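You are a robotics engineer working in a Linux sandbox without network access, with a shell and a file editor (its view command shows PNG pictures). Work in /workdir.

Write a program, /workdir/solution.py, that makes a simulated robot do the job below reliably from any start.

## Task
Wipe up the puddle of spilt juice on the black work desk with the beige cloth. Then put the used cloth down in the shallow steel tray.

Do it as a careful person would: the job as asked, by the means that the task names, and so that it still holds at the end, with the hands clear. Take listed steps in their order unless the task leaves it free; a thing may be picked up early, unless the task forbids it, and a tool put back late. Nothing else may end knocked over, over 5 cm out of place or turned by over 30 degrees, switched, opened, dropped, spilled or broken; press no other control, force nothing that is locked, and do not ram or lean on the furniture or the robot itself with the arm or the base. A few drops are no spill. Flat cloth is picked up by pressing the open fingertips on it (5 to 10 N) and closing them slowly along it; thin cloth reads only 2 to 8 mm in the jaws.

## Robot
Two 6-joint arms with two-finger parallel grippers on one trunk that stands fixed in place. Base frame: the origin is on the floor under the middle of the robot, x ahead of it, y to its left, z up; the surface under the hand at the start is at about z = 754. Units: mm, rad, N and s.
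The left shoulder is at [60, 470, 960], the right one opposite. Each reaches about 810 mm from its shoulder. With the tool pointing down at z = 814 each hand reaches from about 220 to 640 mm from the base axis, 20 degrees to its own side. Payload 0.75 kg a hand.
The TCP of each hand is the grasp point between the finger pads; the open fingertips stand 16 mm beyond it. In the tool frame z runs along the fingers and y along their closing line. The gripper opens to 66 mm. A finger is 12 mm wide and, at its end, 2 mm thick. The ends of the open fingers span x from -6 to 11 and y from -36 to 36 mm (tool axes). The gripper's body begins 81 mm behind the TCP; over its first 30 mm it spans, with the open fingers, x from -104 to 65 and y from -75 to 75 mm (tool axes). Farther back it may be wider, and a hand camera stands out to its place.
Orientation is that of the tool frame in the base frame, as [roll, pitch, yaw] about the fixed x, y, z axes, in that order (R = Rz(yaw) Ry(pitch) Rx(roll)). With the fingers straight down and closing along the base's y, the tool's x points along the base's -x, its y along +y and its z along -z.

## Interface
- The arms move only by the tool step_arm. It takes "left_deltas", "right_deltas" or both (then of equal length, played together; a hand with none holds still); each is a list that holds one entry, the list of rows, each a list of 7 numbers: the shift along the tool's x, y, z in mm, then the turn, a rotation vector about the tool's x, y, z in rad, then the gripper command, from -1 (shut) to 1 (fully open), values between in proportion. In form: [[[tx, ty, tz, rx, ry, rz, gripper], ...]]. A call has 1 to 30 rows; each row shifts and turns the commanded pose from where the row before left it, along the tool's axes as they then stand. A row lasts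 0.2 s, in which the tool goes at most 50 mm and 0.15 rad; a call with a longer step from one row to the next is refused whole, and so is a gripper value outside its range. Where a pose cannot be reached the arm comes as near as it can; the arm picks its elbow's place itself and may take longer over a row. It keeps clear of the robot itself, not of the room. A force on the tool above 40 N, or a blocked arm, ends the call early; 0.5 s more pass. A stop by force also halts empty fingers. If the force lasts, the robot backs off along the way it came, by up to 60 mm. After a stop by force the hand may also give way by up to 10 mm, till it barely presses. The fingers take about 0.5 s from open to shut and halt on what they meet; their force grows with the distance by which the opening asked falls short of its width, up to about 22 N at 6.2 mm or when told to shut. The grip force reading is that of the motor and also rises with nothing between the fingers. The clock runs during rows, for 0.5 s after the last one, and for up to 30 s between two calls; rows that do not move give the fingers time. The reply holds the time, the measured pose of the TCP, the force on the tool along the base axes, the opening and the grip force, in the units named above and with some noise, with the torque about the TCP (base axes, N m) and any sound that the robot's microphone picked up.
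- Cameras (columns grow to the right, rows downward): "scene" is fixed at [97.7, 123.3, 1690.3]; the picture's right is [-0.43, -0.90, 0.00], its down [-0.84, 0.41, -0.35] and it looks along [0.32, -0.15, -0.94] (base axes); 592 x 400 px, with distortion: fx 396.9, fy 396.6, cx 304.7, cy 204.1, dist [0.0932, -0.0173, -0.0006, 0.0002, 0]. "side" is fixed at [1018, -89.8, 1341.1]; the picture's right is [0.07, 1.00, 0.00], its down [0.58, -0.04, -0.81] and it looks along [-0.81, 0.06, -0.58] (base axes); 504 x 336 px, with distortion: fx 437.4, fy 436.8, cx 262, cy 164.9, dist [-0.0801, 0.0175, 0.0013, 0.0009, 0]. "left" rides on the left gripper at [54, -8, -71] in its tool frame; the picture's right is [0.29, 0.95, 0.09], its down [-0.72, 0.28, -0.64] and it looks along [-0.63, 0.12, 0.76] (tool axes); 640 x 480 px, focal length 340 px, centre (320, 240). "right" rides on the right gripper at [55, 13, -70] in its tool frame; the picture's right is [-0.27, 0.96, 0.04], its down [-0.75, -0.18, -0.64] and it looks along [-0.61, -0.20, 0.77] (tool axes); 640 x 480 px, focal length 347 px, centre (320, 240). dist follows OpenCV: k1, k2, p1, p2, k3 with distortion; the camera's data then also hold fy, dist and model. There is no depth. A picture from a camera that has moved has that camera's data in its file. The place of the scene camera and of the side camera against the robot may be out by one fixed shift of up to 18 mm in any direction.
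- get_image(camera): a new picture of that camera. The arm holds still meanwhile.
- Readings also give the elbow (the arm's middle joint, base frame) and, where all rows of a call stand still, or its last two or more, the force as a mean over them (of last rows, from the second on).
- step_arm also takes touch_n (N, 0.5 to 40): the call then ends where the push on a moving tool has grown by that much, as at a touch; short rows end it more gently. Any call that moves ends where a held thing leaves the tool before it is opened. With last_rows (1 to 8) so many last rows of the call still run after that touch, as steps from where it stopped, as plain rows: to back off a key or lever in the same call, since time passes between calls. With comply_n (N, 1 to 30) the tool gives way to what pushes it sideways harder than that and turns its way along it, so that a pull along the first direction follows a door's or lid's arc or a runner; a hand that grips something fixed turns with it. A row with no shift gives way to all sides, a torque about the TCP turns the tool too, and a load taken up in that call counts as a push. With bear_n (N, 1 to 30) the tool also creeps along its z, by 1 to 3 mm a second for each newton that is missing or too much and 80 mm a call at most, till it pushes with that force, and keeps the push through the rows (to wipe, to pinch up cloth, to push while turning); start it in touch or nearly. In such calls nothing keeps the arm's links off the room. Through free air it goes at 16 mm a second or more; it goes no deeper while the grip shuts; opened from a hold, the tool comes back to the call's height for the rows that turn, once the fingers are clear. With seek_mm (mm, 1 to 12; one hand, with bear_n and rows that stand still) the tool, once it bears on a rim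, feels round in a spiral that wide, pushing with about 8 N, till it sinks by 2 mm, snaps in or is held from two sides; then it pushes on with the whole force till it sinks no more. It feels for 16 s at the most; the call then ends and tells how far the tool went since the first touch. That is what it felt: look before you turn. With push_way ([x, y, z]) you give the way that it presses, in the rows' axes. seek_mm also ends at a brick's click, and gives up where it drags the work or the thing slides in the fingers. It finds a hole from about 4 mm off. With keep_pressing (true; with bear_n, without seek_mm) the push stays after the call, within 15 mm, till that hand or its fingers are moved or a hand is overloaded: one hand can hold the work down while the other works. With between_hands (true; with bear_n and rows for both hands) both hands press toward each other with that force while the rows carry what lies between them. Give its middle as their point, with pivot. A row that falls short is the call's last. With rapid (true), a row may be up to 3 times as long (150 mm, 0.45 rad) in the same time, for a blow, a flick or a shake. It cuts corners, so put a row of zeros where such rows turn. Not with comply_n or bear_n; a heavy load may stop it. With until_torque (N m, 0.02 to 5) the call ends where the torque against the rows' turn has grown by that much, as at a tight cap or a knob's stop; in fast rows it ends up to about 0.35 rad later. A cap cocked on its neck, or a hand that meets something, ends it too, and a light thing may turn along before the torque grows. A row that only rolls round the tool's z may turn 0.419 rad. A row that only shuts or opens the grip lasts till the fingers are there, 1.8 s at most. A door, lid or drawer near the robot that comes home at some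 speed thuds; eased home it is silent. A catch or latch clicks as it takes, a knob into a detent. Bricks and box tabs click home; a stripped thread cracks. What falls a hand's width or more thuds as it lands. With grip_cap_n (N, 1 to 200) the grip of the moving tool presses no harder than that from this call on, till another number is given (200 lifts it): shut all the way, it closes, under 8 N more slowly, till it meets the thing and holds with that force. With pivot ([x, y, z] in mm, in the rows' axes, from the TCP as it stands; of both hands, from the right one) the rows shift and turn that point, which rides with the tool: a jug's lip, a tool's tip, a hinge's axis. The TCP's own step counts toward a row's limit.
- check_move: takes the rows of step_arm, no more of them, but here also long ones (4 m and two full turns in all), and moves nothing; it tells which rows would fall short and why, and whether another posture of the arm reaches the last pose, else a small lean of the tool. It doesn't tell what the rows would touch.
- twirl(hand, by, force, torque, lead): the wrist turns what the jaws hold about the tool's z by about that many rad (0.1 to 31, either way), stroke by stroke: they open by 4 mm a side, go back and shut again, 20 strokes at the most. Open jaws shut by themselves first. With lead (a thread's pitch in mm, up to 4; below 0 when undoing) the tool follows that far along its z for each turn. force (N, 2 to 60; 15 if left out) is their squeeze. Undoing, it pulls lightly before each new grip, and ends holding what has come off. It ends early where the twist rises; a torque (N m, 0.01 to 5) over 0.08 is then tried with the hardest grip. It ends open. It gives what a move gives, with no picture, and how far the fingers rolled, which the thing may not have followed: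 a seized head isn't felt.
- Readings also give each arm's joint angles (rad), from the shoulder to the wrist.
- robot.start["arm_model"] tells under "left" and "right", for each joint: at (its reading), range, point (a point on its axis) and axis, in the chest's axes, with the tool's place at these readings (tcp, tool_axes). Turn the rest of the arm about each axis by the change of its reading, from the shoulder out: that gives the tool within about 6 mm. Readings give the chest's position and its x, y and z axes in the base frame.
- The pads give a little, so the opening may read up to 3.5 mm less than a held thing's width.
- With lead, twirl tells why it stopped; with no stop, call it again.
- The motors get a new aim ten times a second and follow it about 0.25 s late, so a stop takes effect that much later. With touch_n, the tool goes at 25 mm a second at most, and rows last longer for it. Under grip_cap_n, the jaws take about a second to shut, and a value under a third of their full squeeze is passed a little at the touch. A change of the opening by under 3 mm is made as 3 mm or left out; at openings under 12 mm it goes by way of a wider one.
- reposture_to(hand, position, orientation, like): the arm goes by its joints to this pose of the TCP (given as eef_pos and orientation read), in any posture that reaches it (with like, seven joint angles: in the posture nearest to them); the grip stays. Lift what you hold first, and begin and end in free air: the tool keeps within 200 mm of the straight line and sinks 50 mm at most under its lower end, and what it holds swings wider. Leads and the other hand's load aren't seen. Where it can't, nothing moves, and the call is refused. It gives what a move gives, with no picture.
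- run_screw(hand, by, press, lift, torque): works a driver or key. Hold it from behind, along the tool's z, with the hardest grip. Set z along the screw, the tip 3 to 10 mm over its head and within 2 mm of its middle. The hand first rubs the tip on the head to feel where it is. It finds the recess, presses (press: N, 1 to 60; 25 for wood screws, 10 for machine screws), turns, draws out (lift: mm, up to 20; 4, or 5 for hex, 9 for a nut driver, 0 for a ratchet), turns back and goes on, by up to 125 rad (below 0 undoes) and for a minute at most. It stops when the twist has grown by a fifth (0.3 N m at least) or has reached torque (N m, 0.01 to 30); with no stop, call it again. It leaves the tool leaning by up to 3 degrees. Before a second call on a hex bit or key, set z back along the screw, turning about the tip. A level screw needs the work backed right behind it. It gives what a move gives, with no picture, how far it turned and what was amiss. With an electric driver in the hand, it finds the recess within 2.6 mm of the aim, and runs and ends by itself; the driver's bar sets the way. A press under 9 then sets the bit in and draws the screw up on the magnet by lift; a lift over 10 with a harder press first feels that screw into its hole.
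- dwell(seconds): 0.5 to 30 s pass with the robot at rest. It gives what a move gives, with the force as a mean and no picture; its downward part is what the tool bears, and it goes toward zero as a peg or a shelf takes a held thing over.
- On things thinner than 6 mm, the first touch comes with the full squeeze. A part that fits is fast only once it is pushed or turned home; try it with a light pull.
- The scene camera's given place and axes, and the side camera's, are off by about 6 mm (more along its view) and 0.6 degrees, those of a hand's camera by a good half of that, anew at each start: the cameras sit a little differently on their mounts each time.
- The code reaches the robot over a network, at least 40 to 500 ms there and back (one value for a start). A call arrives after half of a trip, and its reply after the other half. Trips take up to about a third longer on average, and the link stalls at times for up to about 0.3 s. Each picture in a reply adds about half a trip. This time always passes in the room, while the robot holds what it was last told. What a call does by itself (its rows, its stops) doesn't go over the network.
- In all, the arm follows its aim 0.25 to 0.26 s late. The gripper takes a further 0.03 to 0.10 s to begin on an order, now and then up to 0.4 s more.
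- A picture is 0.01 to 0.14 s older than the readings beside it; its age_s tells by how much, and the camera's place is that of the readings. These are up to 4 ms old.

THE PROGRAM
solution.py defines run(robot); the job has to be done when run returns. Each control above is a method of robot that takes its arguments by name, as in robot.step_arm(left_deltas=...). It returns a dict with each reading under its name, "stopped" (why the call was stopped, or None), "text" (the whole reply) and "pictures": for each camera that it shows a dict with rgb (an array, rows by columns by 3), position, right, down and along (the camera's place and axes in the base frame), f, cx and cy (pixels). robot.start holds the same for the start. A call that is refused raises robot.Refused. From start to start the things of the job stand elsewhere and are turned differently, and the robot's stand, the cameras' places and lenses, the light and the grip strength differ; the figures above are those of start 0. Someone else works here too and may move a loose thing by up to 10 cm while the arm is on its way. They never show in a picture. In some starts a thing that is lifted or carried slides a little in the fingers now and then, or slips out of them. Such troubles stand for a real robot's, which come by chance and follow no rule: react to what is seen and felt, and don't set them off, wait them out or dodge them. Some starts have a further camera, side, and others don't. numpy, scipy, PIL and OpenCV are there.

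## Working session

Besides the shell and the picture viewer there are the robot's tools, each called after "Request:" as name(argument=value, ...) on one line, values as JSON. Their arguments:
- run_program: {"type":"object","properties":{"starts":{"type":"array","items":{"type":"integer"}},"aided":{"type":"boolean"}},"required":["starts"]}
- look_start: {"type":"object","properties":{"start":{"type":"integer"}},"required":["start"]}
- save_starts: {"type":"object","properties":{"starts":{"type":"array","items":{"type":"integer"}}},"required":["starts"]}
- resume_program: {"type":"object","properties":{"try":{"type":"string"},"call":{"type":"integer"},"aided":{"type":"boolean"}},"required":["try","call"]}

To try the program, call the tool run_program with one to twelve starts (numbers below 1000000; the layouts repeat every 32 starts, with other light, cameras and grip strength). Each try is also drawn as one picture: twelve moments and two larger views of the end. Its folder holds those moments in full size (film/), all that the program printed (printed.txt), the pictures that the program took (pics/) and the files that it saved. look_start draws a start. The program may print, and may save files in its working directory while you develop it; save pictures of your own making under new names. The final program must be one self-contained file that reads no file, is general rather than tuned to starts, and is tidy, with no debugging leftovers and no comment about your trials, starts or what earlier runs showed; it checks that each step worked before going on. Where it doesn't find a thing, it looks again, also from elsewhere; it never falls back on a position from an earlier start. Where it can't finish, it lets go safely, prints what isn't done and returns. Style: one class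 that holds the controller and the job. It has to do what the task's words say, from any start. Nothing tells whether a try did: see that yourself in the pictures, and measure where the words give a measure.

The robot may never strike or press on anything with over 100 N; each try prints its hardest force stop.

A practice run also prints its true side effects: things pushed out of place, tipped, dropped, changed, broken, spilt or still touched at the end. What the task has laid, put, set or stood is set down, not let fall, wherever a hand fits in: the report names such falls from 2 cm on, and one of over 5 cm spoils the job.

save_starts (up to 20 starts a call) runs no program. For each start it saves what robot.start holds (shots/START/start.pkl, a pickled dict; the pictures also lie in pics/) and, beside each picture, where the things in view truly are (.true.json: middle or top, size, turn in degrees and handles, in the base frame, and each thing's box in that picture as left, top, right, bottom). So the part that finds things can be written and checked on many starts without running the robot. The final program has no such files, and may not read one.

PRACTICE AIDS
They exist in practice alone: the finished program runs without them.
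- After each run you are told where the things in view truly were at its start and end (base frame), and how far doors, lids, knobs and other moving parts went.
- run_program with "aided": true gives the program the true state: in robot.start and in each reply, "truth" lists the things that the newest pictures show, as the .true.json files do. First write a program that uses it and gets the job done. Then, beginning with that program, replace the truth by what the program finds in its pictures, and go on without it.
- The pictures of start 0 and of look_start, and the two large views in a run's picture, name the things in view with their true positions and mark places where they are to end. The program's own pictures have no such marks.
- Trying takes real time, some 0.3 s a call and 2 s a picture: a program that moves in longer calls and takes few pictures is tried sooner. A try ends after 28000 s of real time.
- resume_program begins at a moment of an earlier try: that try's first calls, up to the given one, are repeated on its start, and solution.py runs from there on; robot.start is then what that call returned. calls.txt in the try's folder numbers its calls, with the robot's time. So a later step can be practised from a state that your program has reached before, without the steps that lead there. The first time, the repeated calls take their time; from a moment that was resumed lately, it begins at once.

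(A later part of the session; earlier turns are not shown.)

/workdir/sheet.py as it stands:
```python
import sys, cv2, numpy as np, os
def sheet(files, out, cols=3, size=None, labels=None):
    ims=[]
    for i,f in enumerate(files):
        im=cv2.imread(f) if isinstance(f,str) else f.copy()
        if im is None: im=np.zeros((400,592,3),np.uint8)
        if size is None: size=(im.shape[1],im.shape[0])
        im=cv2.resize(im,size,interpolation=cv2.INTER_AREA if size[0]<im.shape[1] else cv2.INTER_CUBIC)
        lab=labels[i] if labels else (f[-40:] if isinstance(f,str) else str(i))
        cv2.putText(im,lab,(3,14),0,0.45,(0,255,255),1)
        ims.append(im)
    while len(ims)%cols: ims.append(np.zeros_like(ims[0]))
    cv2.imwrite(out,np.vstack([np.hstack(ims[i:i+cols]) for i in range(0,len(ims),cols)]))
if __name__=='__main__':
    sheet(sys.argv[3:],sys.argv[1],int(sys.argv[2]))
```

View /workdir/view/a.png

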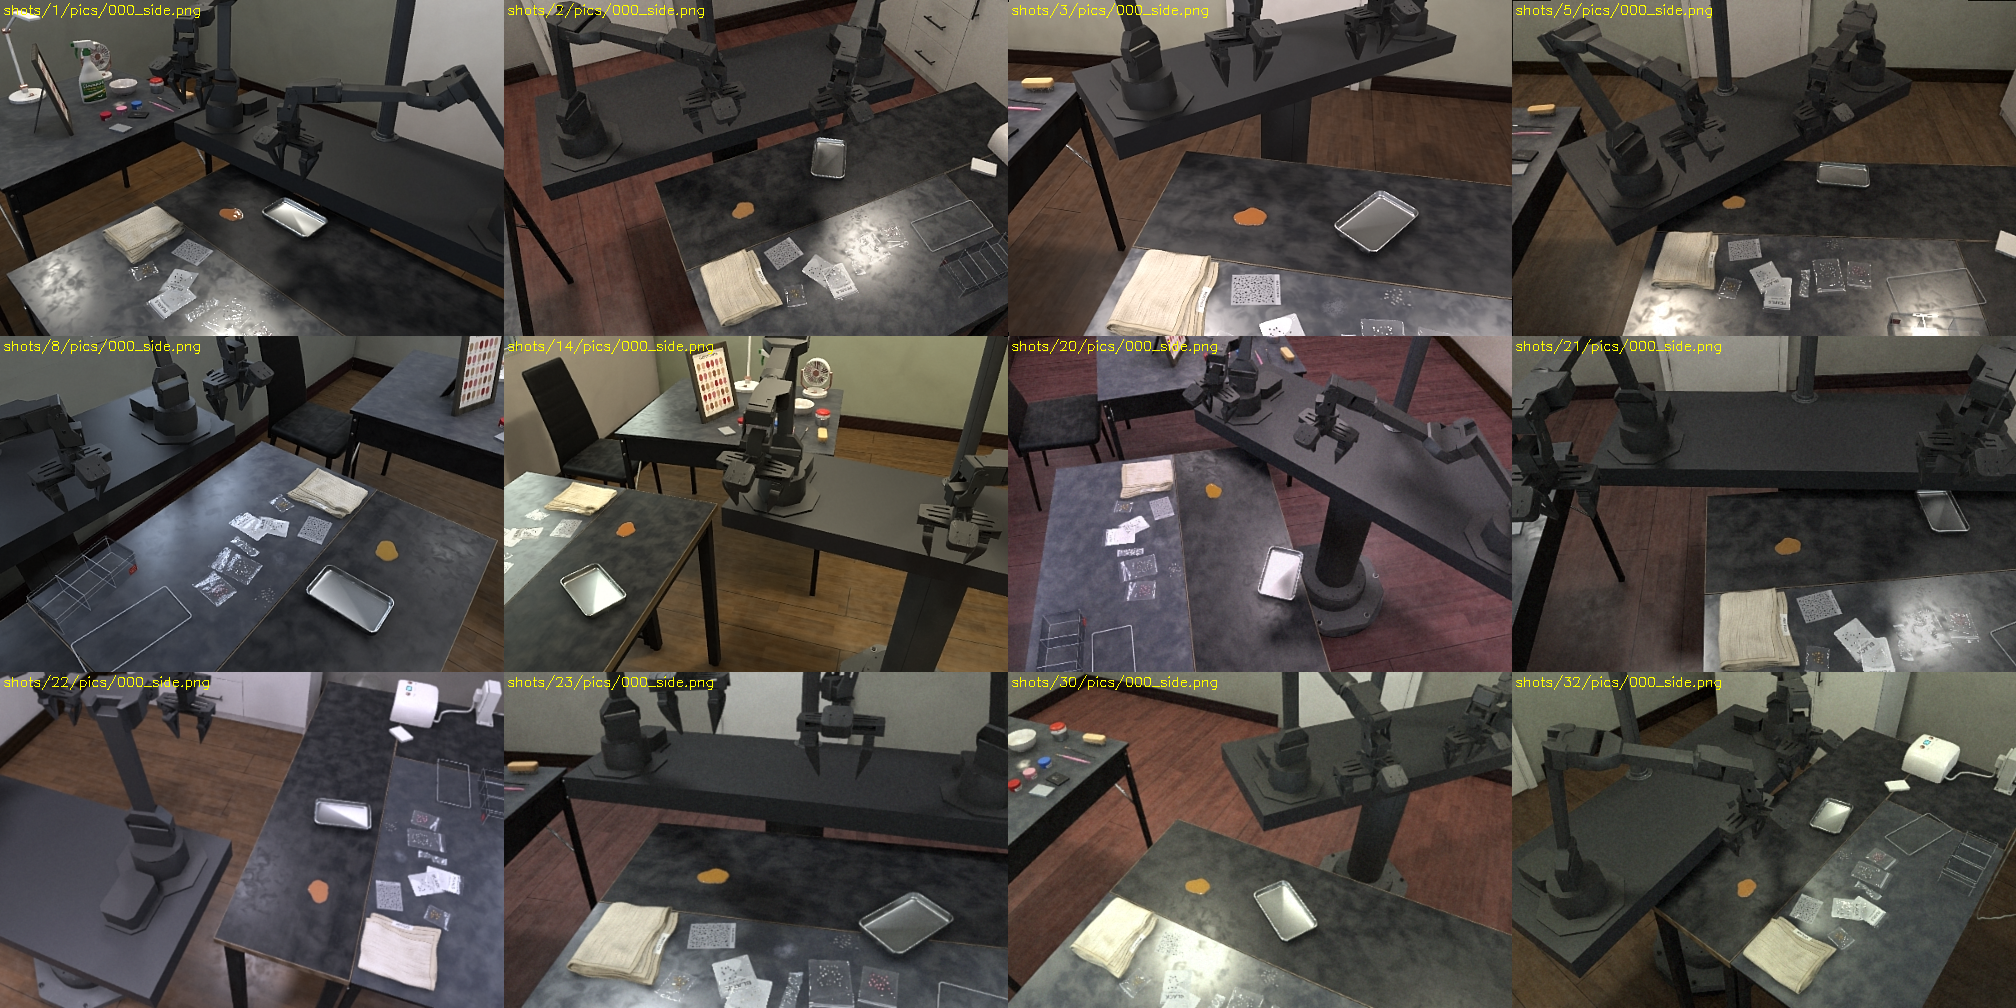

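```bash
cd /workdir && cat > base_exp.py <<'E'
import numpy as np, cv2, json, pickle
from scipy.spatial.transform import Rotation as Rot
SH={'left':np.array([60.,470,960]),'right':np.array([60.,-470,960])}
def frame(hand,p,tilt=0.,roll=0.):
    a=np.arctan2(p[1]-SH[hand][1],p[0]-SH[hand][0])
    R0=np.diag([-1.,1,-1])
    return Rot.from_euler('z',a).as_matrix()@Rot.from_euler('y',-tilt).as_matrix()@R0@Rot.from_euler('z',roll).as_matrix()
class X:
    def __init__(s,robot):
        s.r=robot; s.last=robot.start; s.g={'left':1.,'right':1.}
        s.cmd={h:s.pose(h) for h in SH}
        s.n=0
    def pose(s,h):
        return np.array(s.last[h+'_eef_pos'],float),Rot.from_euler('xyz',s.last[h+'_orientation']).as_matrix()
    def log(s,h,tag=''):
        p,R=s.pose(h); l=s.last
        print(f"{tag} t={l['t']} {h} pos={p} err={(p-s.cmd[h][0]).round(1)} rerr={np.degrees(Rot.from_matrix(R@s.cmd[h][1].T).as_rotvec()).round(1)} F={l[h+'_wrist_force']} T={l[h+'_ft_torque']} w={l[h+'_grip_width']} gf={l[h+'_grasp_force']} q={l[h+'_joint angles']} stop={l['stopped']}")
    def rows(s,h,p,R,step=40,turn=.14,g=None):
        p0,R0=s.cmd[h]
        rv=Rot.from_matrix(R0.T@R).as_rotvec()
        n=max(1,int(np.ceil(max(np.linalg.norm(p-p0)/step,np.linalg.norm(rv)/turn))))
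        out=[]
        for i in range(n):
            Ri=R0@Rot.from_rotvec(rv*i/n).as_matrix()
            out.append([*(Ri.T@(p-p0)/n),*(rv/n),s.g[h]])
        s.cmd[h]=(np.array(p,float),R)
        return out
    def send(s,h,rows,tag='',**kw):
        for i in range(0,len(rows),30):
            s.last=s.r.step_arm(**{h+'_deltas':[[[float(v) for v in r] for r in rows[i:i+30]]]},**kw)
            s.log(h,tag)
            if s.last['stopped']: print(s.last['text']); break
    def move(s,h,p,R=None,step=40,tag='move',**kw):
        s.send(h,s.rows(h,np.array(p,float),s.cmd[h][1] if R is None else R,step),tag,**kw)
    def still(s,h,n): return [[0,0,0,0,0,0,s.g[h]] for _ in range(n)]
    def pic(s,*cams):
        for c in cams:
            r=s.r.get_image(camera=c)
            for t in r.get('truth',[]) if isinstance(r.get('truth'),list) else []:
                if 'cloth' in t['name'] and c==cams[0]: print('   truth',t)
        return r
E
cat base_exp.py > solution.py; cat >> solution.py <<'E'
def run(robot):
    x=X(robot); h='right'
    print(robot.start.keys()); print(robot.start['truth'])
    print([m for m in dir(robot) if not m.startswith('_')])
    c=np.array([529.,-280,759])
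    x.send(h,x.still(h,2),'still')
    print(x.last.keys(), x.last['pictures'].keys(), x.last['text'])
    x.send(h,x.still(h,2),'still')
    x.move('left',[330,470,1000],frame('left',[330,470]))
    R=frame(h,c)
    x.move(h,c+[0,0,120],R)
    x.send(h,x.still(h,2),'still')
    r=x.pic('scene','right'); print(r.keys(), r['text'])
    x.move(h,c+[0,0,50],R)
    x.send(h,x.still(h,3),'still')
    x.move(h,c+[0,0,30],R,step=5)
    x.pic('side','right')
    x.send(h,x.still(h,10),'bear',bear_n=7)
    print(x.last['text'])
    x.pic('side','right')
    rows=[[0,0,0,0,0,0,g] for g in np.linspace(1,-1,12)[1:]]; x.g[h]=-1.
    x.send(h,rows+x.still(h,3),'close',bear_n=7)
    print(x.last['text'])
    x.pic('side','right','scene')
    x.send(h,[[0,0,-10,0,0,0,-1]]*5,'lift')
    x.pic('side','right')
    x.send(h,[[0,0,-20,0,0,0,-1]]*5,'lift')
    x.pic('side','right')
    x.send(h,[[0,0,-20,0,0,0,-1]]*5,'lift')
    x.pic('side','right','scene')
    print(robot.check_move(right_deltas=[[[-300,0,0,0,0,0,-1]]]))
    p=np.array([330.,-153,754])
    x.move(h,[p[0],p[1],x.cmd[h][0][2]],frame(h,p))
    x.pic('side','right','scene')
    x.move(h,p+[0,0,120],step=20)
    x.pic('side','right','scene')
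    x.move(h,p+[0,0,60],step=10)
    x.pic('side','right','scene')
    x.send(h,x.still(h,15),'bear',bear_n=5)
    x.pic('side','right','scene')
    x.send(h,[[0,0,-20,0,0,0,-1]]*10,'lift')
    x.pic('side','right','scene')
E
```

```text
(no output)
```

Request:
run_program(starts=[0], aided=true)

```text
start 0: the program ran to its end; ended at 53 s after 50 calls; force stops 0; side effects: cloth is still touched; cloth was laid on the spill, not wiped over it; picture: runs/003_start0/film.png
truly, at the start (base frame, mm): beige cloth middle [529.0, -280.0, 759.0], its own corners [[623.0, -208.0, 762.0], [615.0, -222.0, 765.0], [611.0, -246.0, 768.0], [620.0, -207.0, 758.0]], 26% lying open; steel tool tray top [398.0, 236.0, 757.0], turned 96.0 degrees; steel tool tray middle [398.0, 236.0, 763.0], turned 96.0 degrees; nail sticker sheet middle [502.0, -133.0, 754.0], its own corners [[475.0, -177.0, 754.0], [537.0, -171.0, 754.0], [530.0, -90.0, 754.0], [468.0, -95.0, 754.0]], 100% lying open; pink bead pouch middle [603.0, 146.0, 757.0]; silver stud pouch middle [601.0, 71.0, 757.0]; gold stud pouch middle [620.0, -171.0, 757.0]; empty film wrapper middle [616.0, 10.0, 756.0], its own corners [[580.0, 28.0, 758.0], [577.0, 6.0, 754.0], [651.0, -8.0, 759.0], [655.0, 14.0, 754.0]], 87% lying open; black bead pouch middle [597.0, -80.0, 761.0]; pearl bead pouch middle [642.0, -57.0, 757.0]; clear box lid middle [664.0, 309.0, 760.0], turned -113.0 degrees
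truly, at the end (base frame, mm): beige cloth middle [323.0, -157.0, 1161.0], its own corners [[372.0, -87.0, 1105.0], [362.0, -83.0, 1134.0], [374.0, -95.0, 1161.0], [370.0, -98.0, 1109.0]], 12% lying open; steel tool tray top [398.0, 236.0, 757.0], turned 96.0 degrees; practice tile middle [519.0, 524.0, 759.0], turned 42.0 degrees; steel tool tray middle [398.0, 236.0, 763.0], turned 96.0 degrees; nail lamp middle [578.0, 725.0, 798.0], turned -96.0 degrees; clear box lid middle [664.0, 309.0, 760.0], turned -113.0 degrees
, 0.0, 1.463, -0.007, 1.471, 0.007] stop=None
   truth {'name': 'beige cloth', 'centre': [326.0, -154.0, 971.0], 'corners': [[393.0, -126.0, 969.0], [366.0, -83.0, 941.0], [253.0, -185.0, 991.0], [262.0, -226.0, 968.0]], 'top_z': 1014.0, 'own_corners': [[375.0, -90.0, 912.0], [366.0, -83.0, 941.0], [379.0, -94.0, 968.0], [372.0, -98.0, 917.0]], 'lies_open': 0.12}
move t=38.7 right pos=[ 330.4 -152.  1089. ] err=[  0.4   1.  215. ] rerr=[-1.   0.1 -0.5] F=[-5.4, -7.7, -9.8] T=[0.34, -0.24, -0.06] w=10.0 gf=20.5 q=[0.871, 0.222, 0.0, 1.183, -0.01, 1.751, 0.01] stop=None
   truth {'name': 'beige cloth', 'centre': [324.0, -155.0, 1058.0], 'corners': [[390.0, -125.0, 1056.0], [363.0, -81.0, 1031.0], [251.0, -193.0, 1085.0], [261.0, -228.0, 1054.0]], 'top_z': 1101.0, 'own_corners': [[372.0, -84.0, 1001.0], [363.0, -81.0, 1031.0], [376.0, -93.0, 1057.0], [370.0, -94.0, 1006.0]], 'lies_open': 0.12}
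move t=42.2 right pos=[ 331.4 -151.2 1027.6] err=[  1.4   1.8 213.6] rerr=[-1.3  0.3 -0.4] F=[13.5, 15.2, 5.7] T=[-0.32, 0.24, -0.07] w=10.0 gf=20.8 q=[0.869, 0.218, 0.0, 1.395, -0.01, 1.552, 0.01] stop=None
   truth {'name': 'beige cloth', 'centre': [325.0, -154.0, 997.0], 'corners': [[391.0, -124.0, 994.0], [364.0, -80.0, 969.0], [253.0, -186.0, 1016.0], [262.0, -227.0, 993.0]], 'top_z': 1039.0, 'own_corners': [[374.0, -84.0, 939.0], [364.0, -80.0, 969.0], [377.0, -92.0, 995.0], [372.0, -95.0, 943.0]], 'lies_open': 0.12}
bear t=47.5 right pos=[ 330.6 -152.3  988.7] err=[  0.6   0.7 174.7] rerr=[-0.5 -0.2 -0.3] F=[7.6, 9.5, 5.8] T=[-0.37, 0.24, -0.1] w=10.0 gf=20.3 q=[0.869, 0.218, 0.0, 1.525, -0.01, 1.403, 0.01] stop=None
   truth {'name': 'beige cloth', 'centre': [324.0, -155.0, 958.0], 'corners': [[391.0, -125.0, 956.0], [364.0, -81.0, 931.0], [251.0, -193.0, 983.0], [261.0, -228.0, 953.0]], 'top_z': 1000.0, 'own_corners': [[373.0, -85.0, 901.0], [364.0, -81.0, 931.0], [377.0, -93.0, 957.0], [371.0, -95.0, 906.0]], 'lies_open': 0.12}
lift t=51.8 right pos=[ 328.1 -154.  1191. ] err=[ -1.9  -1.  377. ] rerr=[-0.  -0.6 -0.6] F=[-14.1, -18.5, -21.4] T=[0.32, -0.18, -0.04] w=10.0 gf=21.1 q=[0.871, 0.398, 0.0, 0.541, -0.01, 2.196, 0.009] stop=None
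   truth {'name': 'beige cloth', 'centre': [323.0, -157.0, 1161.0], 'corners': [[389.0, -127.0, 1161.0], [362.0, -83.0, 1134.0], [250.0, -196.0, 1186.0], [261.0, -231.0, 1155.0]], 'top_z': 1203.0, 'own_corners': [[372.0, -87.0, 1105.0], [362.0, -83.0, 1134.0], [374.0, -95.0, 1161.0], [370.0, -98.0, 1109.0]], 'lies_open': 0.12}
```

```bash
cd /workdir; ls runs/003_start0 runs/003_start0/pics | head -120 | tr '\n' ' '; cut -c1-420 runs/003_start0/printed.txt | head -90; cat runs/003_start0/calls.txt | cut -c1-150 | head -20
```

```text
runs/003_start0: calls.txt film film.png pics printed.txt solution.py  runs/003_start0/pics: 000_left.json 000_left.png 000_right.json 000_right.png 000_scene.json 000_scene.png 000_side.json 000_side.png 007_scene.json 007_scene.png 008_right.json 008_right.png 012_side.json 012_side.png 014_right.json 014_right.png 016_side.json 016_side.png 017_right.json 017_right.png 020_side.json 020_side.png 021_right.json 021_right.png 022_scene.json 022_scene.png 024_side.json 024_side.png 025_right.json 025_right.png 027_side.json 027_side.png 029_right.json 029_right.png 031_side.json 031_side.png 032_right.json 032_right.png 033_scene.json 033_scene.png 036_side.json 036_side.png 037_right.json 037_right.png 038_scene.json 038_scene.png 040_side.json 040_side.png 041_right.json 041_right.png 042_scene.json 042_scene.png 044_side.json 044_side.png 045_right.json 045_right.png 046_scene.json 046_scene.png 048_side.json 048_side.png 049_right.json 049_right.png 050_scene.json 050_scene.png 052_side.json 052_side.png 053_right.json 053_right.png 054_scene.json 054_scene.png dict_keys(['stopped', 'text', 't', 'left_eef_pos', 'left_orientation', 'left_wrist_force', 'left_ft_torque', 'left_grip_width', 'left_grasp_force', 'left_joint angles', 'left_elbow',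 'right_eef_pos', 'right_orientation', 'right_wrist_force', 'right_ft_torque', 'right_grip_width', 'right_grasp_force', 'right_joint angles', 'right_elbow', 'chest position', 'chest axes', 'truth', 'pictures', 'arm_model'])
[{'name': 'beige cloth', 'centre': [529.0, -280.0, 759.0], 'corners': [[601.0, -358.0, 762.0], [623.0, -208.0, 762.0], [460.0, -201.0, 761.0], [440.0, -337.0, 758.0]], 'top_z': 775.0, 'own_corners': [[623.0, -208.0, 762.0], [615.0, -222.0, 765.0], [611.0, -246.0, 768.0], [620.0, -207.0, 758.0]], 'lies_open': 0.26}, {'name': 'steel tool tray', 'top': [398.0, 236.0, 757.0], 'size': [144.0, 84.0], 'yaw': 96.0}, {'name':
['Refused', 'start']
still t=1.1 right pos=[ 444.5 -301.3  981.8] err=[0.2 0.  0. ] rerr=[ 0.  -0.1 -0. ] F=[5.7, 1.5, 3.1] T=[-0.1, 0.44, -0.01] w=65.9 gf=0.0 q=[0.414, 0.234, 0.0, 1.525, 0.0, 1.395, 0.412] stop=None
dict_keys(['stopped', 'text', 't', 'left_eef_pos', 'left_orientation', 'left_wrist_force', 'left_mean force', 'left_ft_torque', 'left_grip_width', 'left_grasp_force', 'left_joint angles', 'left_elbow', 'right_eef_pos', 'right_orientation', 'right_wrist_force', 'right_mean force', 'right_ft_torque', 'right_grip_width', 'right_grasp_force', 'right_joint angles', 'right_elbow', "right joints allow a turn about the tool'
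left_eef_pos: [397.1, 130.1, 965.6]
left_orientation: [3.133, -0.009, 3.14]
left_wrist_force: [4.2, -3.6, 0.7]
left_mean force: [5.36, -5.36, 2.38]
left_ft_torque: [-0.01, -0.02, 0.0]
left_grip_width: 65.9
left_grasp_force: 0.1
left_joint angles: [0.789, 0.45, 0.0, 1.251, 0.0, 1.454, 0.787]
left_elbow: [189.9, 339.1, 1204.1]
right_eef_pos: [444.5, -301.3, 981.8]
right_orientation: [-3.136, -0.011, 3.142]
right_wrist_force: [5.7, 1.5, 3.1]
right_mean force: [4.53, 1.69, 3.12]
right_ft_torque: [-0.1, 0.44, -0.01]
right_grip_width: 65.9
right_grasp_force: 0.0
right_joint angles: [0.414, 0.234, 0.0, 1.525, 0.0, 1.395, 0.412]
right_elbow: [177.0, -419.1, 1238.0]
right joints allow a turn about the tool's z of: [2.618, -3.316]
chest position: [-0.0, -0.3, 960.0]
chest axes: [[1.0, 0.0, 0.0], [0.0, 1.0, 0.0], [0.0, 0.0, 1.0]]
still t=2.3 right pos=[ 444.5 -301.3  981.8] err=[0.2 0.  0. ] rerr=[ 0.  -0.1 -0. ] F=[4.4, 1.7, 3.0] T=[-0.11, 0.41, -0.01] w=65.9 gf=0.1 q=[0.414, 0.234, 0.0, 1.525, 0.0, 1.395, 0.412] stop=None
move t=5.0 left pos=[332.9 468.4 997.7] err=[ 2.9 -1.6 -2.3] rerr=[-0.9  0.  -0. ] F=[13.6, -0.8, 1.5] T=[0.06, -0.3, 0.01] w=65.9 gf=0.2 q=[-0.005, -0.258, 0.0, 2.058, 0.016, 1.346, -0.009] stop=None
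move t=6.6 right pos=[ 524.9 -279.4  882.8] err=[-4.1  0.6  3.8] rerr=[-0.1  0.1 -0.2] F=[-18.6, -6.7, 0.1] T=[-0.12, 0.42, -0.04] w=65.9 gf=0.0 q=[0.389, 0.595, 0.0, 1.288, 0.0, 1.26, 0.007] stop=None
still t=7.8 right pos=[ 525.8 -279.2  882. ] err=[-3.2  0.8  3. ] rerr=[-0.1  0.1 -0.2] F=[-18.9, -7.5, 0.2] T=[-0.14, 0.42, -0.03] w=65.9 gf=0.2 q=[0.389, 0.599, 0.0, 1.285, 0.0, 1.26, 0.007] stop=None
   truth {'name': 'beige cloth', 'centre': [529.0, -280.0, 759.0], 'corners': [[601.0, -358.0, 762.0], [623.0, -208.0, 762.0], [460.0, -201.0, 761.0], [440.0, -337.0, 758.0]], 'top_z': 775.0, 'own_corners': [[623.0, -208.0, 762.0], [615.0, -222.0, 765.0], [611.0, -246.0, 768.0], [620.0, -207.0, 758.0]], 'lies_open': 0.26}
dict_keys(['stopped', 'text', 'taken', 'truth', 'pictures']) taken
move t=10.1 right pos=[ 532.2 -277.   817.9] err=[3.2 3.  8.9] rerr=[ 0.3 -0.8 -0.1] F=[3.8, 2.7, 5.6] T=[-0.13, 0.37, -0.04] w=65.9 gf=0.1 q=[0.387, 0.7, 0.0, 1.333, 0.0, 1.094, 0.005] stop=None
still t=11.5 right pos=[ 532.2 -276.7  817.1] err=[3.2 3.3 8.1] rerr=[ 0.3 -0.9 -0.1] F=[5.2, 1.9, 5.4] T=[-0.13, 0.45, -0.02] w=65.9 gf=0.0 q=[0.387, 0.7, 0.0, 1.335, 0.0, 1.091, 0.005] stop=None
move t=13.1 right pos=[ 532.1 -276.9  797. ] err=[3.1 3.1 8. ] rerr=[ 0.3 -0.9 -0.1] F=[4.7, 1.9, 5.4] T=[-0.15, 0.38, 0.01] w=65.9 gf=0.0 q=[0.387, 0.733, 0.0, 1.347, 0.0, 1.047, 0.005] stop=None
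   truth {'name': 'beige cloth', 'centre': [529.0, -280.0, 759.0], 'corners': [[601.0, -358.0, 762.0], [623.0, -208.0, 762.0], [460.0, -201.0, 761.0], [440.0, -337.0, 758.0]], 'top_z': 775.0, 'own_corners': [[623.0, -208.0, 762.0], [615.0, -222.0, 765.0], [611.0, -246.0, 768.0], [620.0, -207.0, 758.0]], 'lies_open': 0.26}
bear t=16.9 right pos=[ 535.3 -275.7  775.5] err=[  6.3   4.3 -13.5] rerr=[ 0.7 -1.6 -0.1] F=[2.4, 1.3, 12.6] T=[-0.3, 0.45, -0.08] w=65.9 gf=0.0 q=[0.387, 0.775, 0.0, 1.349, 0.0, 0.988, 0.005] stop=None
t: 16.9
left_eef_pos: [332.5, 469.5, 997.7]
left_orientation: [-3.124, -0.002, -3.138]
left_wrist_force: [12.4, -0.9, 2.9]
left_mean force: [13.15, -0.98, 2.68]
left_ft_torque: [0.06, -0.16, -0.02]
left_grip_width: 65.9
left_grasp_force: 0.1
left_joint angles: [-0.01, -0.26, 0.0, 2.058, 0.017, 1.346, -0.012]
left_elbow: [40.0, 470.0, 1265.0]
right_eef_pos: [535.3, -275.7, 775.5]
right_orientation: [3.141, 0.03, -2.759]
right_wrist_force: [2.4, 1.3, 12.6]
right_mean force: [4.16, 2.19, 7.39]
right_ft_torque: [-0.3, 0.45, -0.08]
right_grip_width: 65.9
right_grasp_force: 0.0
right_joint angles: [0.387, 0.775, 0.0, 1.349, 0.0, 0.988, 0.005]
right_elbow: [294.2, -374.9, 1132.9]
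right joints allow a turn about the tool's z of: [2.967, -2.967]
chest position: [-0.2, -0.2, 960.0]
chest axes: [[1.0, 0.0, 0.0002], [0.0, 1.0, -0.0001], [-0.0002, 0.0001, 1.0]]
   truth {'name': 'beige cloth', 'centre': [532.0, -279.0, 759.0], 'corners': [[603.0, -357.0, 762.0], [626.0, -207.0, 762.0], [462.0, -200.0, 761.0], [442.0, -337.0, 759.0]], 'top_z': 774.0, 'own_corners': [[626.0, -207.0, 762.0], [617.0, -220.0, 764.0], [614.0, -245.0, 768.0], [622.0, -206.0, 758.0]], 'lies_open': 0.26}
close t=22.6 right pos=[ 535.5 -276.5  775.4] err=[  6.5   3.5 -13.6] rerr=[ 0.7 -1.5 -0.2] F=[-14.7, -5.1, 11.7] T=[0.07, -0.22, 0.06] w=10.4 gf=21.0 q=[0.386, 0.777, 0.0, 1.347, 0.002, 0.991, 0.005] stop=None
t: 22.6
left_eef_pos: [332.5, 469.5, 997.6]
left_orientation: [-3.124, -0.002, -3.138]
left_wrist_force: [13.6, -0.9, 2.7]
left_mean force: [13.12, -1.0, 2.63]
left_ft_torque: [0.08, -0.2, 0.0]
left_grip_width: 65.9
left_grasp_force: 0.0
left_joint angles: [-0.01, -0.26, 0.0, 2.058, 0.017, 1.346, -0.012]
left_elbow: [40.0, 470.0, 1265.0]
right_eef_pos: [535.5, -276.5, 775.4]
right_orientation: [3.14, 0.028, -2.761]
right_wrist_force: [-14.7, -5.1, 11.7]
right_mean force: [-10.0, -3.93, 11.54]
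right_ft_torque: [0.07, -0.22, 0.06]
right_grip_width: 10.4
right_grasp_force: 21.0
right_joint angles: [0.386, 0.777, 0.0, 1.347, 0.002, 0.991, 0.005]
right_elbow: [293.9, -375.1, 1131.9]
right joints allow a turn about the tool's z of: [2.967, -2.967]
chest position: [-0.1, -0.2, 960.0]
chest axes: [[1.0, 0.0, 0.0002], [0.0, 1.0, -0.0001], [-0.0002, 0.0001, 1.0]]
   truth {'name': 'beige cloth', 'centre': [532.0, -278.0, 765.0], 'corners': [[590.0, -342.0, 763.0], [616.0, -197.0, 757.0], [478.0, -222.0, 764.0], [445.0, -330.0, 761.0]], 'top_z': 790.0, 'own_corners': [[616.0, -197.0, 757.0], [609.0, -212.0, 768.0], [608.0, -237.0, 781.0], [610.0, -200.0, 756.0]], 'lies_open': 0.19}
lift t=25.8 right pos=[ 523.2 -281.2  793. ] err=[-5.8 -1.2  4. ] rerr=[-0.7  1.9  0. ] F=[0.8, 0.5, -8.5] T=[0.16, -0.41, -0.05] w=10.4 gf=20.4 q=[0.386, 0.742, 0.0, 1.347, 0.002, 1.089, 0.0] stop=None
   truth {'name': 'beige cloth', 'centre': [518.0, -283.0, 774.0], 'corners': [[577.0, -346.0, 760.0], [601.0, -203.0, 756.0], [452.0, -238.0, 763.0], [428.0, -326.0, 766.0]], 'top_z': 805.0, 'own_corners': [[601.0, -203.0, 756.0], [595.0, -217.0, 770.0], [597.0, -243.0, 786.0], [594.0, -208.0, 755.0]], 'lies_open': 0.18}
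lift t=28.7 right pos=[ 526.2 -279.7  892.4] err=[ -2.8   0.3 103.4] rerr=[-0.7  2.1  0.2] F=[-2.9, -0.8, -9.9] T=[0.17, -0.36, -0.04] w=10.4 gf=20.5 q=[0.387, 0.614, 0.0, 1.222, 0.002, 1.344, -0.002] stop=None
   truth {'name': 'beige cloth', 'centre': [519.0, -281.0, 863.0], 'corners': [[596.0, -281.0, 866.0], [592.0, -233.0, 837.0], [440.0, -277.0, 884.0], [429.0, -317.0, 861.0]], 'top_z': 905.0, 'own_corners': [[597.0, -240.0, 807.0], [592.0, -233.0, 837.0], [597.0, -250.0, 864.0], [589.0, -250.0, 811.0]], 'lies_open': 0.12}
lift t=31.5 right pos=[ 529.1 -278.6  991.3] err=[1.000e-01 1.400e+00 2.023e+02] rerr=[-0.7  2.1  0.3] F=[-2.5, 0.0, -9.3] T=[0.18, -0.36, 0.01] w=10.4 gf=20.8 q=[0.387, 0.581, 0.0, 0.948, 0.002, 1.653, -0.002] stop=None
   truth {'name': 'beige cloth', 'centre': [522.0, -279.0, 963.0], 'corners': [[599.0, -278.0, 966.0], [594.0, -231.0, 938.0], [443.0, -276.0, 984.0], [433.0, -316.0, 961.0]], 'top_z': 1005.0, 'own_corners': [[599.0, -236.0, 908.0], [594.0, -231.0, 938.0], [599.0, -248.0, 964.0], [591.0, -246.0, 911.0]], 'lies_open': 0.12}
1 1.1 s step_arm
2 2.3 s step_arm
3 5.0 s step_arm
4 6.6 s step_arm
5 7.8 s step_arm
6 8.2 s get_image
7 8.6 s get_image
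8 10.1 s step_arm
9 11.5 s step_arm
10 13.1 s step_arm
11 13.4 s get_image
12 13.9 s get_image
13 16.9 s step_arm
14 17.2 s get_image
15 17.7 s get_image
16 22.6 s step_arm
17 22.9 s get_image
18 23.4 s get_image
19 23.9 s get_image
20 25.8 s step_arm
```

View /workdir/runs/003_start0/film.png

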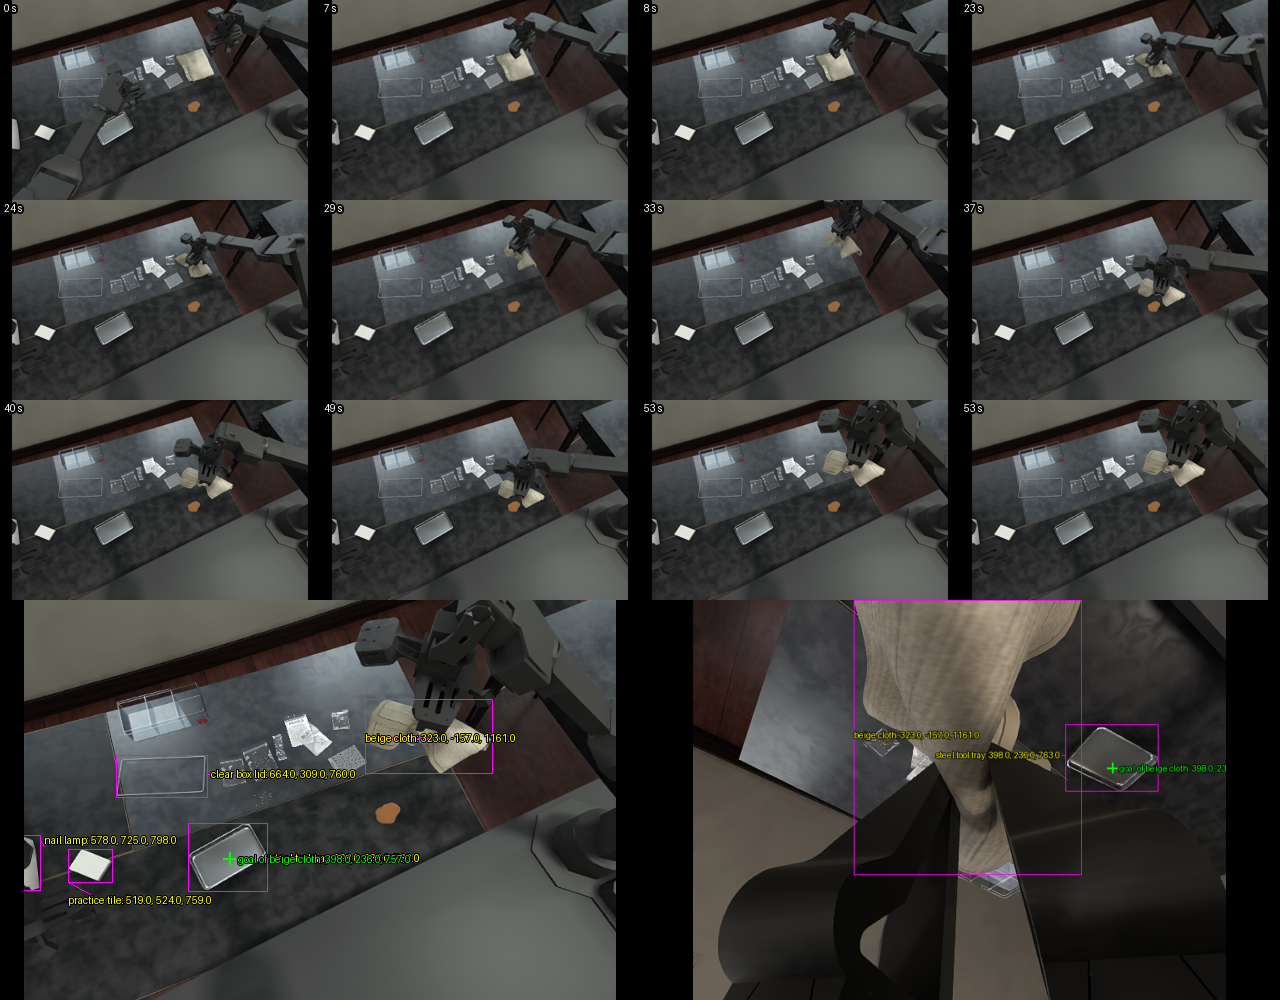

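```bash
cd /workdir && P=runs/003_start0/pics; python3 sheet.py view/a.png 3 $P/008_right.png $P/017_right.png $P/021_right.png $P/016_side.png $P/020_side.png $P/027_side.png $P/031_side.png $P/036_side.png $P/048_side.png; grep -a "check\|short\|reach" runs/003_start0/printed.txt | cut -c1-900
```

```text
{'stopped': None, 'text': 'right hand would fall short: row 1 (row 1: the arm is stretched; short by 255.0 mm and 0.0 rad; no clear posture reaches the last pose from here)', 'right hand would fall short': 'row 1 (row 1: the arm is stretched; short by 255.0 mm and 0.0 rad; no clear posture reaches the last pose from here)', 'truth': [{'name': 'beige cloth', 'centre': [522.0, -279.0, 963.0], 'corners': [[599.0, -279.0, 966.0], [595.0, -231.0, 938.0], [443.0, -276.0, 984.0], [433.0, -316.0, 961.0]], 'top_z': 1005.0, 'own_corners': [[599.0, -237.0, 908.0], [595.0, -231.0, 938.0], [599.0, -248.0, 964.0], [592.0, -246.0, 911.0]], 'lies_open': 0.12}, {'name': 'steel tool tray', 'top': [398.0, 236.0, 757.0], 'size': [144.0, 84.0], 'yaw': 96.0}, {'name': 'gold stud pouch', 'centre': [620.0, -171.0, 757.0], 'corners': [[658.0, -161.0, 758.0], [600.0, -140.0, 757.0], [584.0, -183.0, 757.0], [642.0
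```

View /workdir/view/a.png

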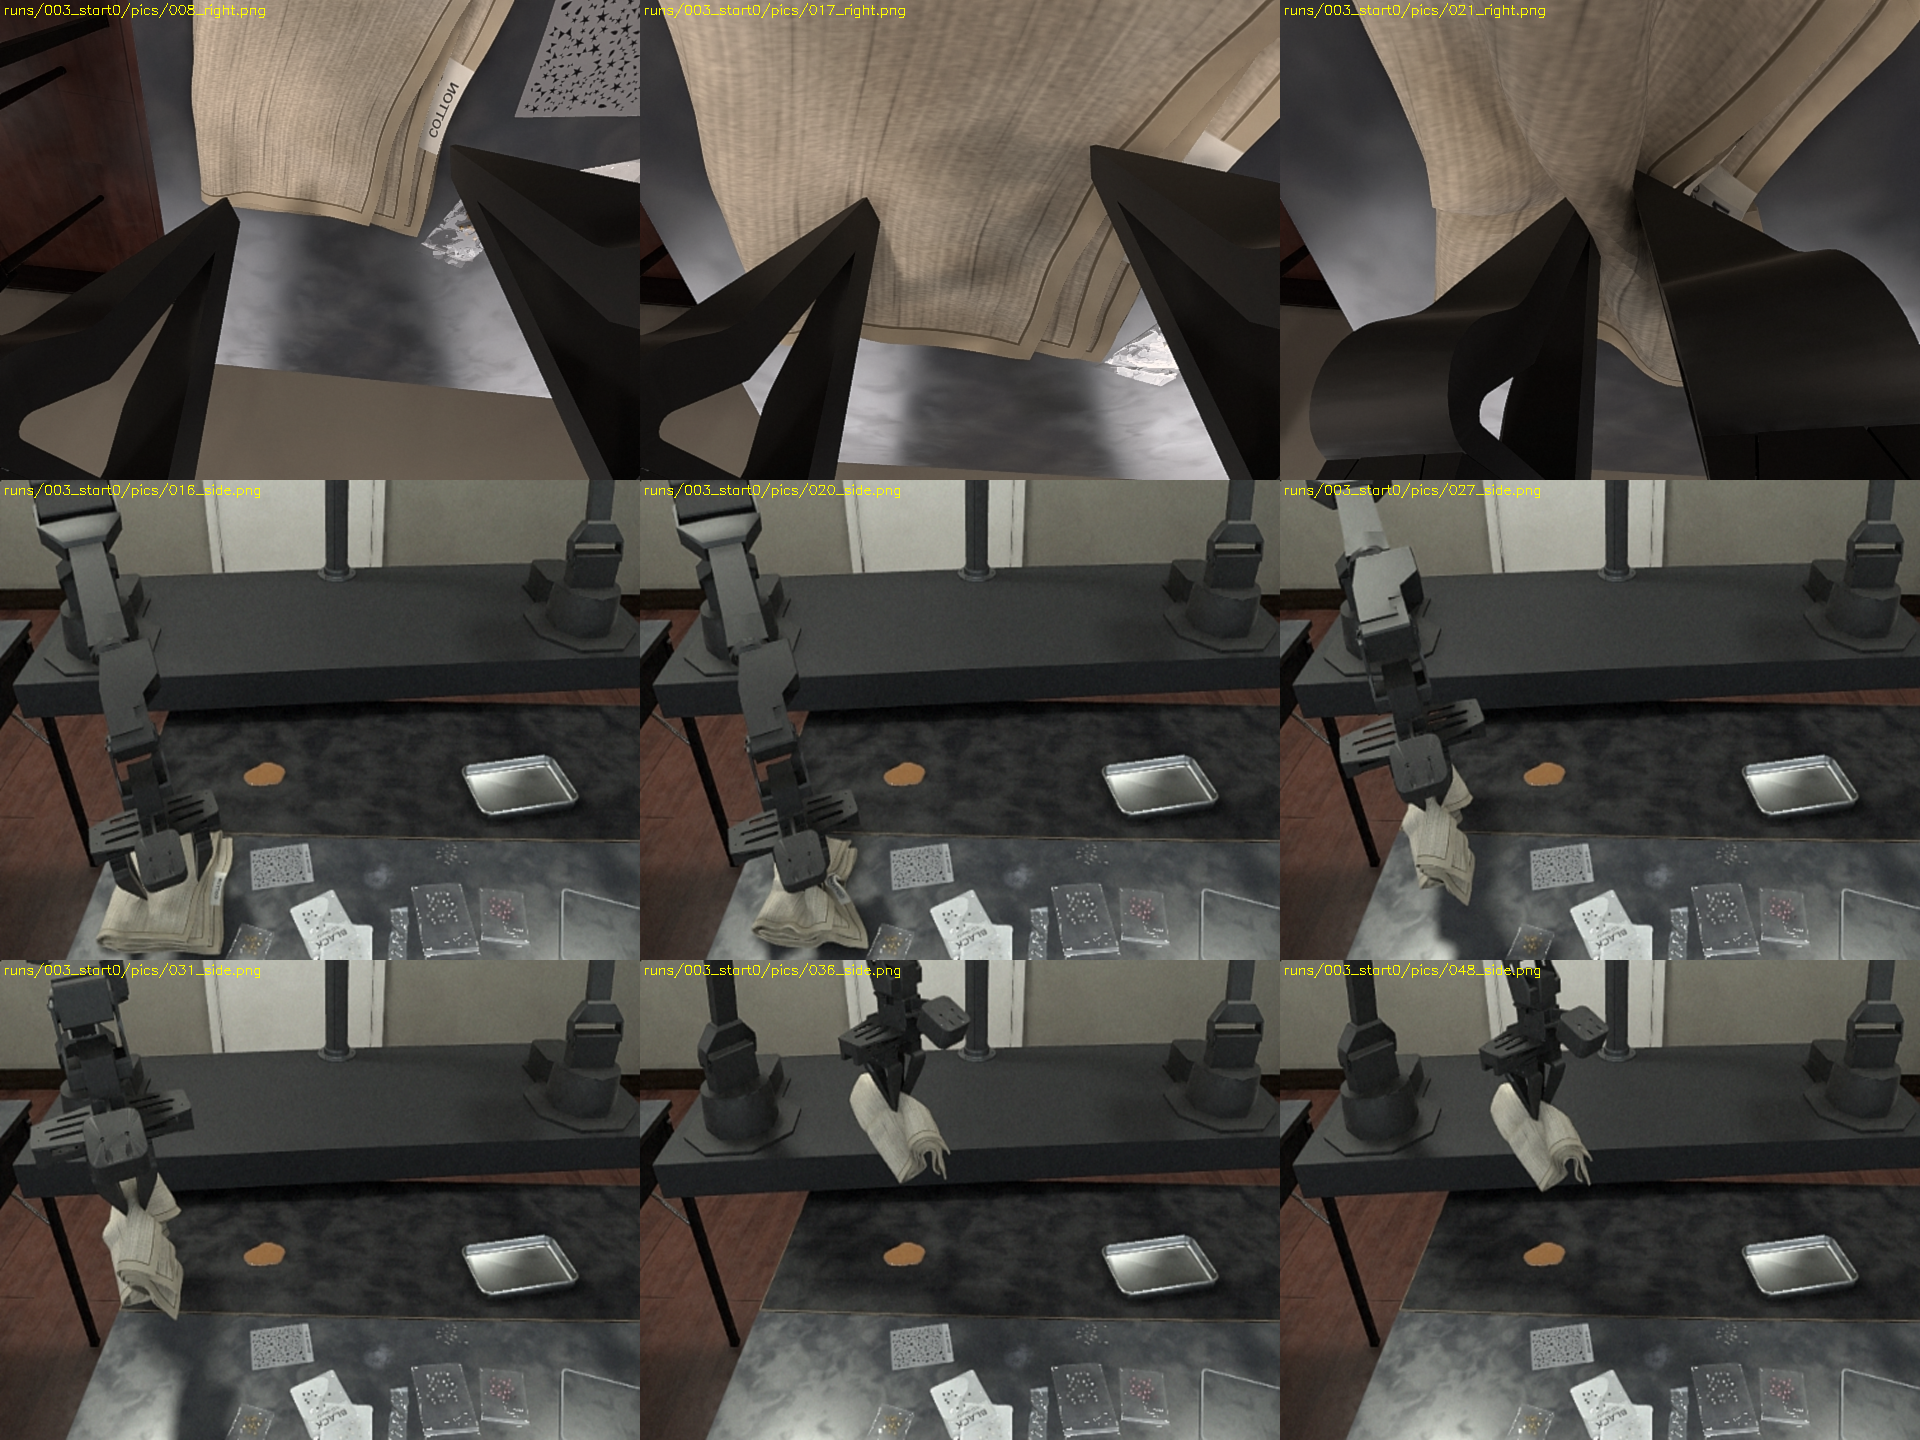

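```bash
cd /workdir && cat base_exp.py > solution.py; cat >> solution.py <<'E'
def run(robot):
    h='right'
    robot.start.update(robot.step_arm(right_deltas=[[[0,0,20,0,0,0,-1]]*5]))
    x=X(robot); x.g[h]=-1.
    p=np.array([330.,-153,754])
    x.cmd[h]=(np.array([330,-153,x.pose(h)[0][2]-6]),frame(h,p))
    R=frame(h,p,0,0.87-0.0)
    s=p+[0,-70,0]
    x.move(h,s+[0,0,120],R,step=20)
    x.pic('side')
    for z in (80,60,45,35,25,15):
        x.move(h,s+[0,0,z],step=8)
        x.pic('side')
    x.pic('right')
    x.move(h,p+[0,0,15],step=10)
    x.pic('side')
    x.move(h,p+[0,80,15],step=10)
    x.pic('side','right','scene')
    x.move(h,p+[0,80,150],step=15)
    x.pic('side','right','scene')
E
```

```text
(no output)
```

Request:
resume_program(try="runs/003_start0", call=50, aided=true)

```text
start 0: the program ran to its end; ended at 81 s after 26 calls; force stops 0; side effects: cloth is still touched; picture: runs/004_start0/film.png
truly, at the start (base frame, mm): beige cloth middle [529.0, -280.0, 759.0], its own corners [[623.0, -208.0, 762.0], [615.0, -222.0, 765.0], [611.0, -246.0, 768.0], [620.0, -207.0, 758.0]], 26% lying open; steel tool tray top [398.0, 236.0, 757.0], turned 96.0 degrees; steel tool tray middle [398.0, 236.0, 763.0], turned 96.0 degrees; nail sticker sheet middle [502.0, -133.0, 754.0], its own corners [[475.0, -177.0, 754.0], [537.0, -171.0, 754.0], [530.0, -90.0, 754.0], [468.0, -95.0, 754.0]], 100% lying open; pink bead pouch middle [603.0, 146.0, 757.0]; silver stud pouch middle [601.0, 71.0, 757.0]; gold stud pouch middle [620.0, -171.0, 757.0]; empty film wrapper middle [616.0, 10.0, 756.0], its own corners [[580.0, 28.0, 758.0], [577.0, 6.0, 754.0], [651.0, -8.0, 759.0], [655.0, 14.0, 754.0]], 87% lying open;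 black bead pouch middle [597.0, -80.0, 761.0]; pearl bead pouch middle [642.0, -57.0, 757.0]; clear box lid middle [664.0, 309.0, 760.0], turned -113.0 degrees
truly, at the end (base frame, mm): beige cloth middle [323.0, -76.0, 870.0], its own corners [[412.0, -76.0, 810.0], [408.0, -63.0, 840.0], [404.0, -81.0, 868.0], [401.0, -76.0, 818.0]], 12% lying open; steel tool tray top [398.0, 236.0, 757.0], turned 96.0 degrees; nail sticker sheet middle [502.0, -133.0, 754.0], its own corners [[475.0, -177.0, 754.0], [537.0, -171.0, 754.0], [530.0, -90.0, 754.0], [468.0, -95.0, 754.0]], 100% lying open; black bead pouch middle [597.0, -80.0, 761.0]; practice tile middle [519.0, 524.0, 759.0], turned 42.0 degrees; empty film wrapper middle [616.0, 10.0, 756.0], its own corners [[580.0, 28.0, 758.0], [577.0, 6.0, 754.0], [651.0, -8.0, 759.0], [655.0, 14.0, 754.0]], 87% lying open; gold stud pouch middle [620.0, -171.0, 757.0]; silver stud pouch middle [601.0, 71.0, 757.0]; steel tool tray middle [398.0, 236.0, 763.0], turned 96.0 degrees; pearl bead pouch middle [642.0, -57.0, 757.0]; pink bead pouch middle [603.0, 146.0, 757.0]; nail lamp middle [578.0, 725.0, 798.0], turned -96.0 degrees; clear box lid middle [664.0, 309.0, 760.0], turned -113.0 degrees
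203.0, 765.0], [415.0, -225.0, 786.0], [423.0, -196.0, 756.0]], 'lies_open': 0.15}
move t=69.3 right pos=[ 334.8 -219.5  789.5] err=[ 4.8  3.5 20.5] rerr=[ 0.5 -1.   0.8] F=[3.5, 2.7, 6.9] T=[-0.35, 0.27, 0.17] w=10.0 gf=20.5 q=[0.742, 0.393, 0.0, 2.026, -0.007, 0.705, 0.738] stop=None
   truth {'name': 'beige cloth', 'centre': [331.0, -220.0, 772.0], 'corners': [[446.0, -192.0, 755.0], [297.0, -157.0, 755.0], [230.0, -230.0, 762.0], [392.0, -273.0, 761.0]], 'top_z': 802.0, 'own_corners': [[446.0, -192.0, 755.0], [428.0, -201.0, 765.0], [415.0, -225.0, 785.0], [423.0, -193.0, 756.0]], 'lies_open': 0.17}
   truth {'name': 'beige cloth', 'centre': [331.0, -220.0, 772.0], 'corners': [[446.0, -192.0, 755.0], [297.0, -157.0, 755.0], [230.0, -230.0, 762.0], [392.0, -273.0, 761.0]], 'top_z': 802.0, 'own_corners': [[446.0, -192.0, 755.0], [428.0, -201.0, 765.0], [415.0, -225.0, 784.0], [423.0, -193.0, 756.0]], 'lies_open': 0.17}
move t=72.5 right pos=[ 332.6 -155.6  787. ] err=[ 2.6 -2.6 18. ] rerr=[ 0.1 -0.6  0.4] F=[-9.5, -12.5, 2.9] T=[0.33, -0.26, 0.09] w=10.0 gf=20.2 q=[0.859, 0.504, 0.0, 1.827, -0.007, 0.801, 0.86] stop=None
   truth {'name': 'beige cloth', 'centre': [327.0, -160.0, 771.0], 'corners': [[446.0, -160.0, 757.0], [310.0, -95.0, 759.0], [227.0, -165.0, 761.0], [368.0, -232.0, 762.0]], 'top_z': 800.0, 'own_corners': [[446.0, -160.0, 757.0], [426.0, -154.0, 767.0], [410.0, -175.0, 784.0], [423.0, -155.0, 755.0]], 'lies_open': 0.17}
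move t=75.4 right pos=[334.1 -76.2 786. ] err=[ 4.1 -3.2 17. ] rerr=[ 0.  -0.5  0.5] F=[-9.7, -16.4, 2.6] T=[0.37, -0.2, 0.06] w=10.0 gf=20.5 q=[0.965, 0.67, 0.0, 1.511, -0.009, 0.955, 0.967] stop=None
   truth {'name': 'beige cloth', 'centre': [328.0, -82.0, 771.0], 'corners': [[446.0, -85.0, 757.0], [311.0, -16.0, 758.0], [228.0, -86.0, 761.0], [366.0, -155.0, 762.0]], 'top_z': 799.0, 'own_corners': [[446.0, -85.0, 757.0], [427.0, -75.0, 767.0], [411.0, -96.0, 784.0], [423.0, -80.0, 755.0]], 'lies_open': 0.17}
move t=79.5 right pos=[330.8 -76.6 899.5] err=[ 0.8 -3.6 -4.5] rerr=[-2.   0.8  0.5] F=[-0.7, -2.3, -9.3] T=[0.32, -0.22, 0.11] w=10.0 gf=20.4 q=[0.97, 0.515, 0.0, 1.37, -0.009, 1.293, 0.969] stop=None
   truth {'name': 'beige cloth', 'centre': [323.0, -76.0, 870.0], 'corners': [[408.0, -63.0, 840.0], [248.0, -40.0, 895.0], [227.0, -73.0, 864.0], [398.0, -104.0, 869.0]], 'top_z': 912.0, 'own_corners': [[411.0, -77.0, 810.0], [408.0, -63.0, 840.0], [404.0, -82.0, 868.0], [401.0, -76.0, 818.0]], 'lies_open': 0.12}
```

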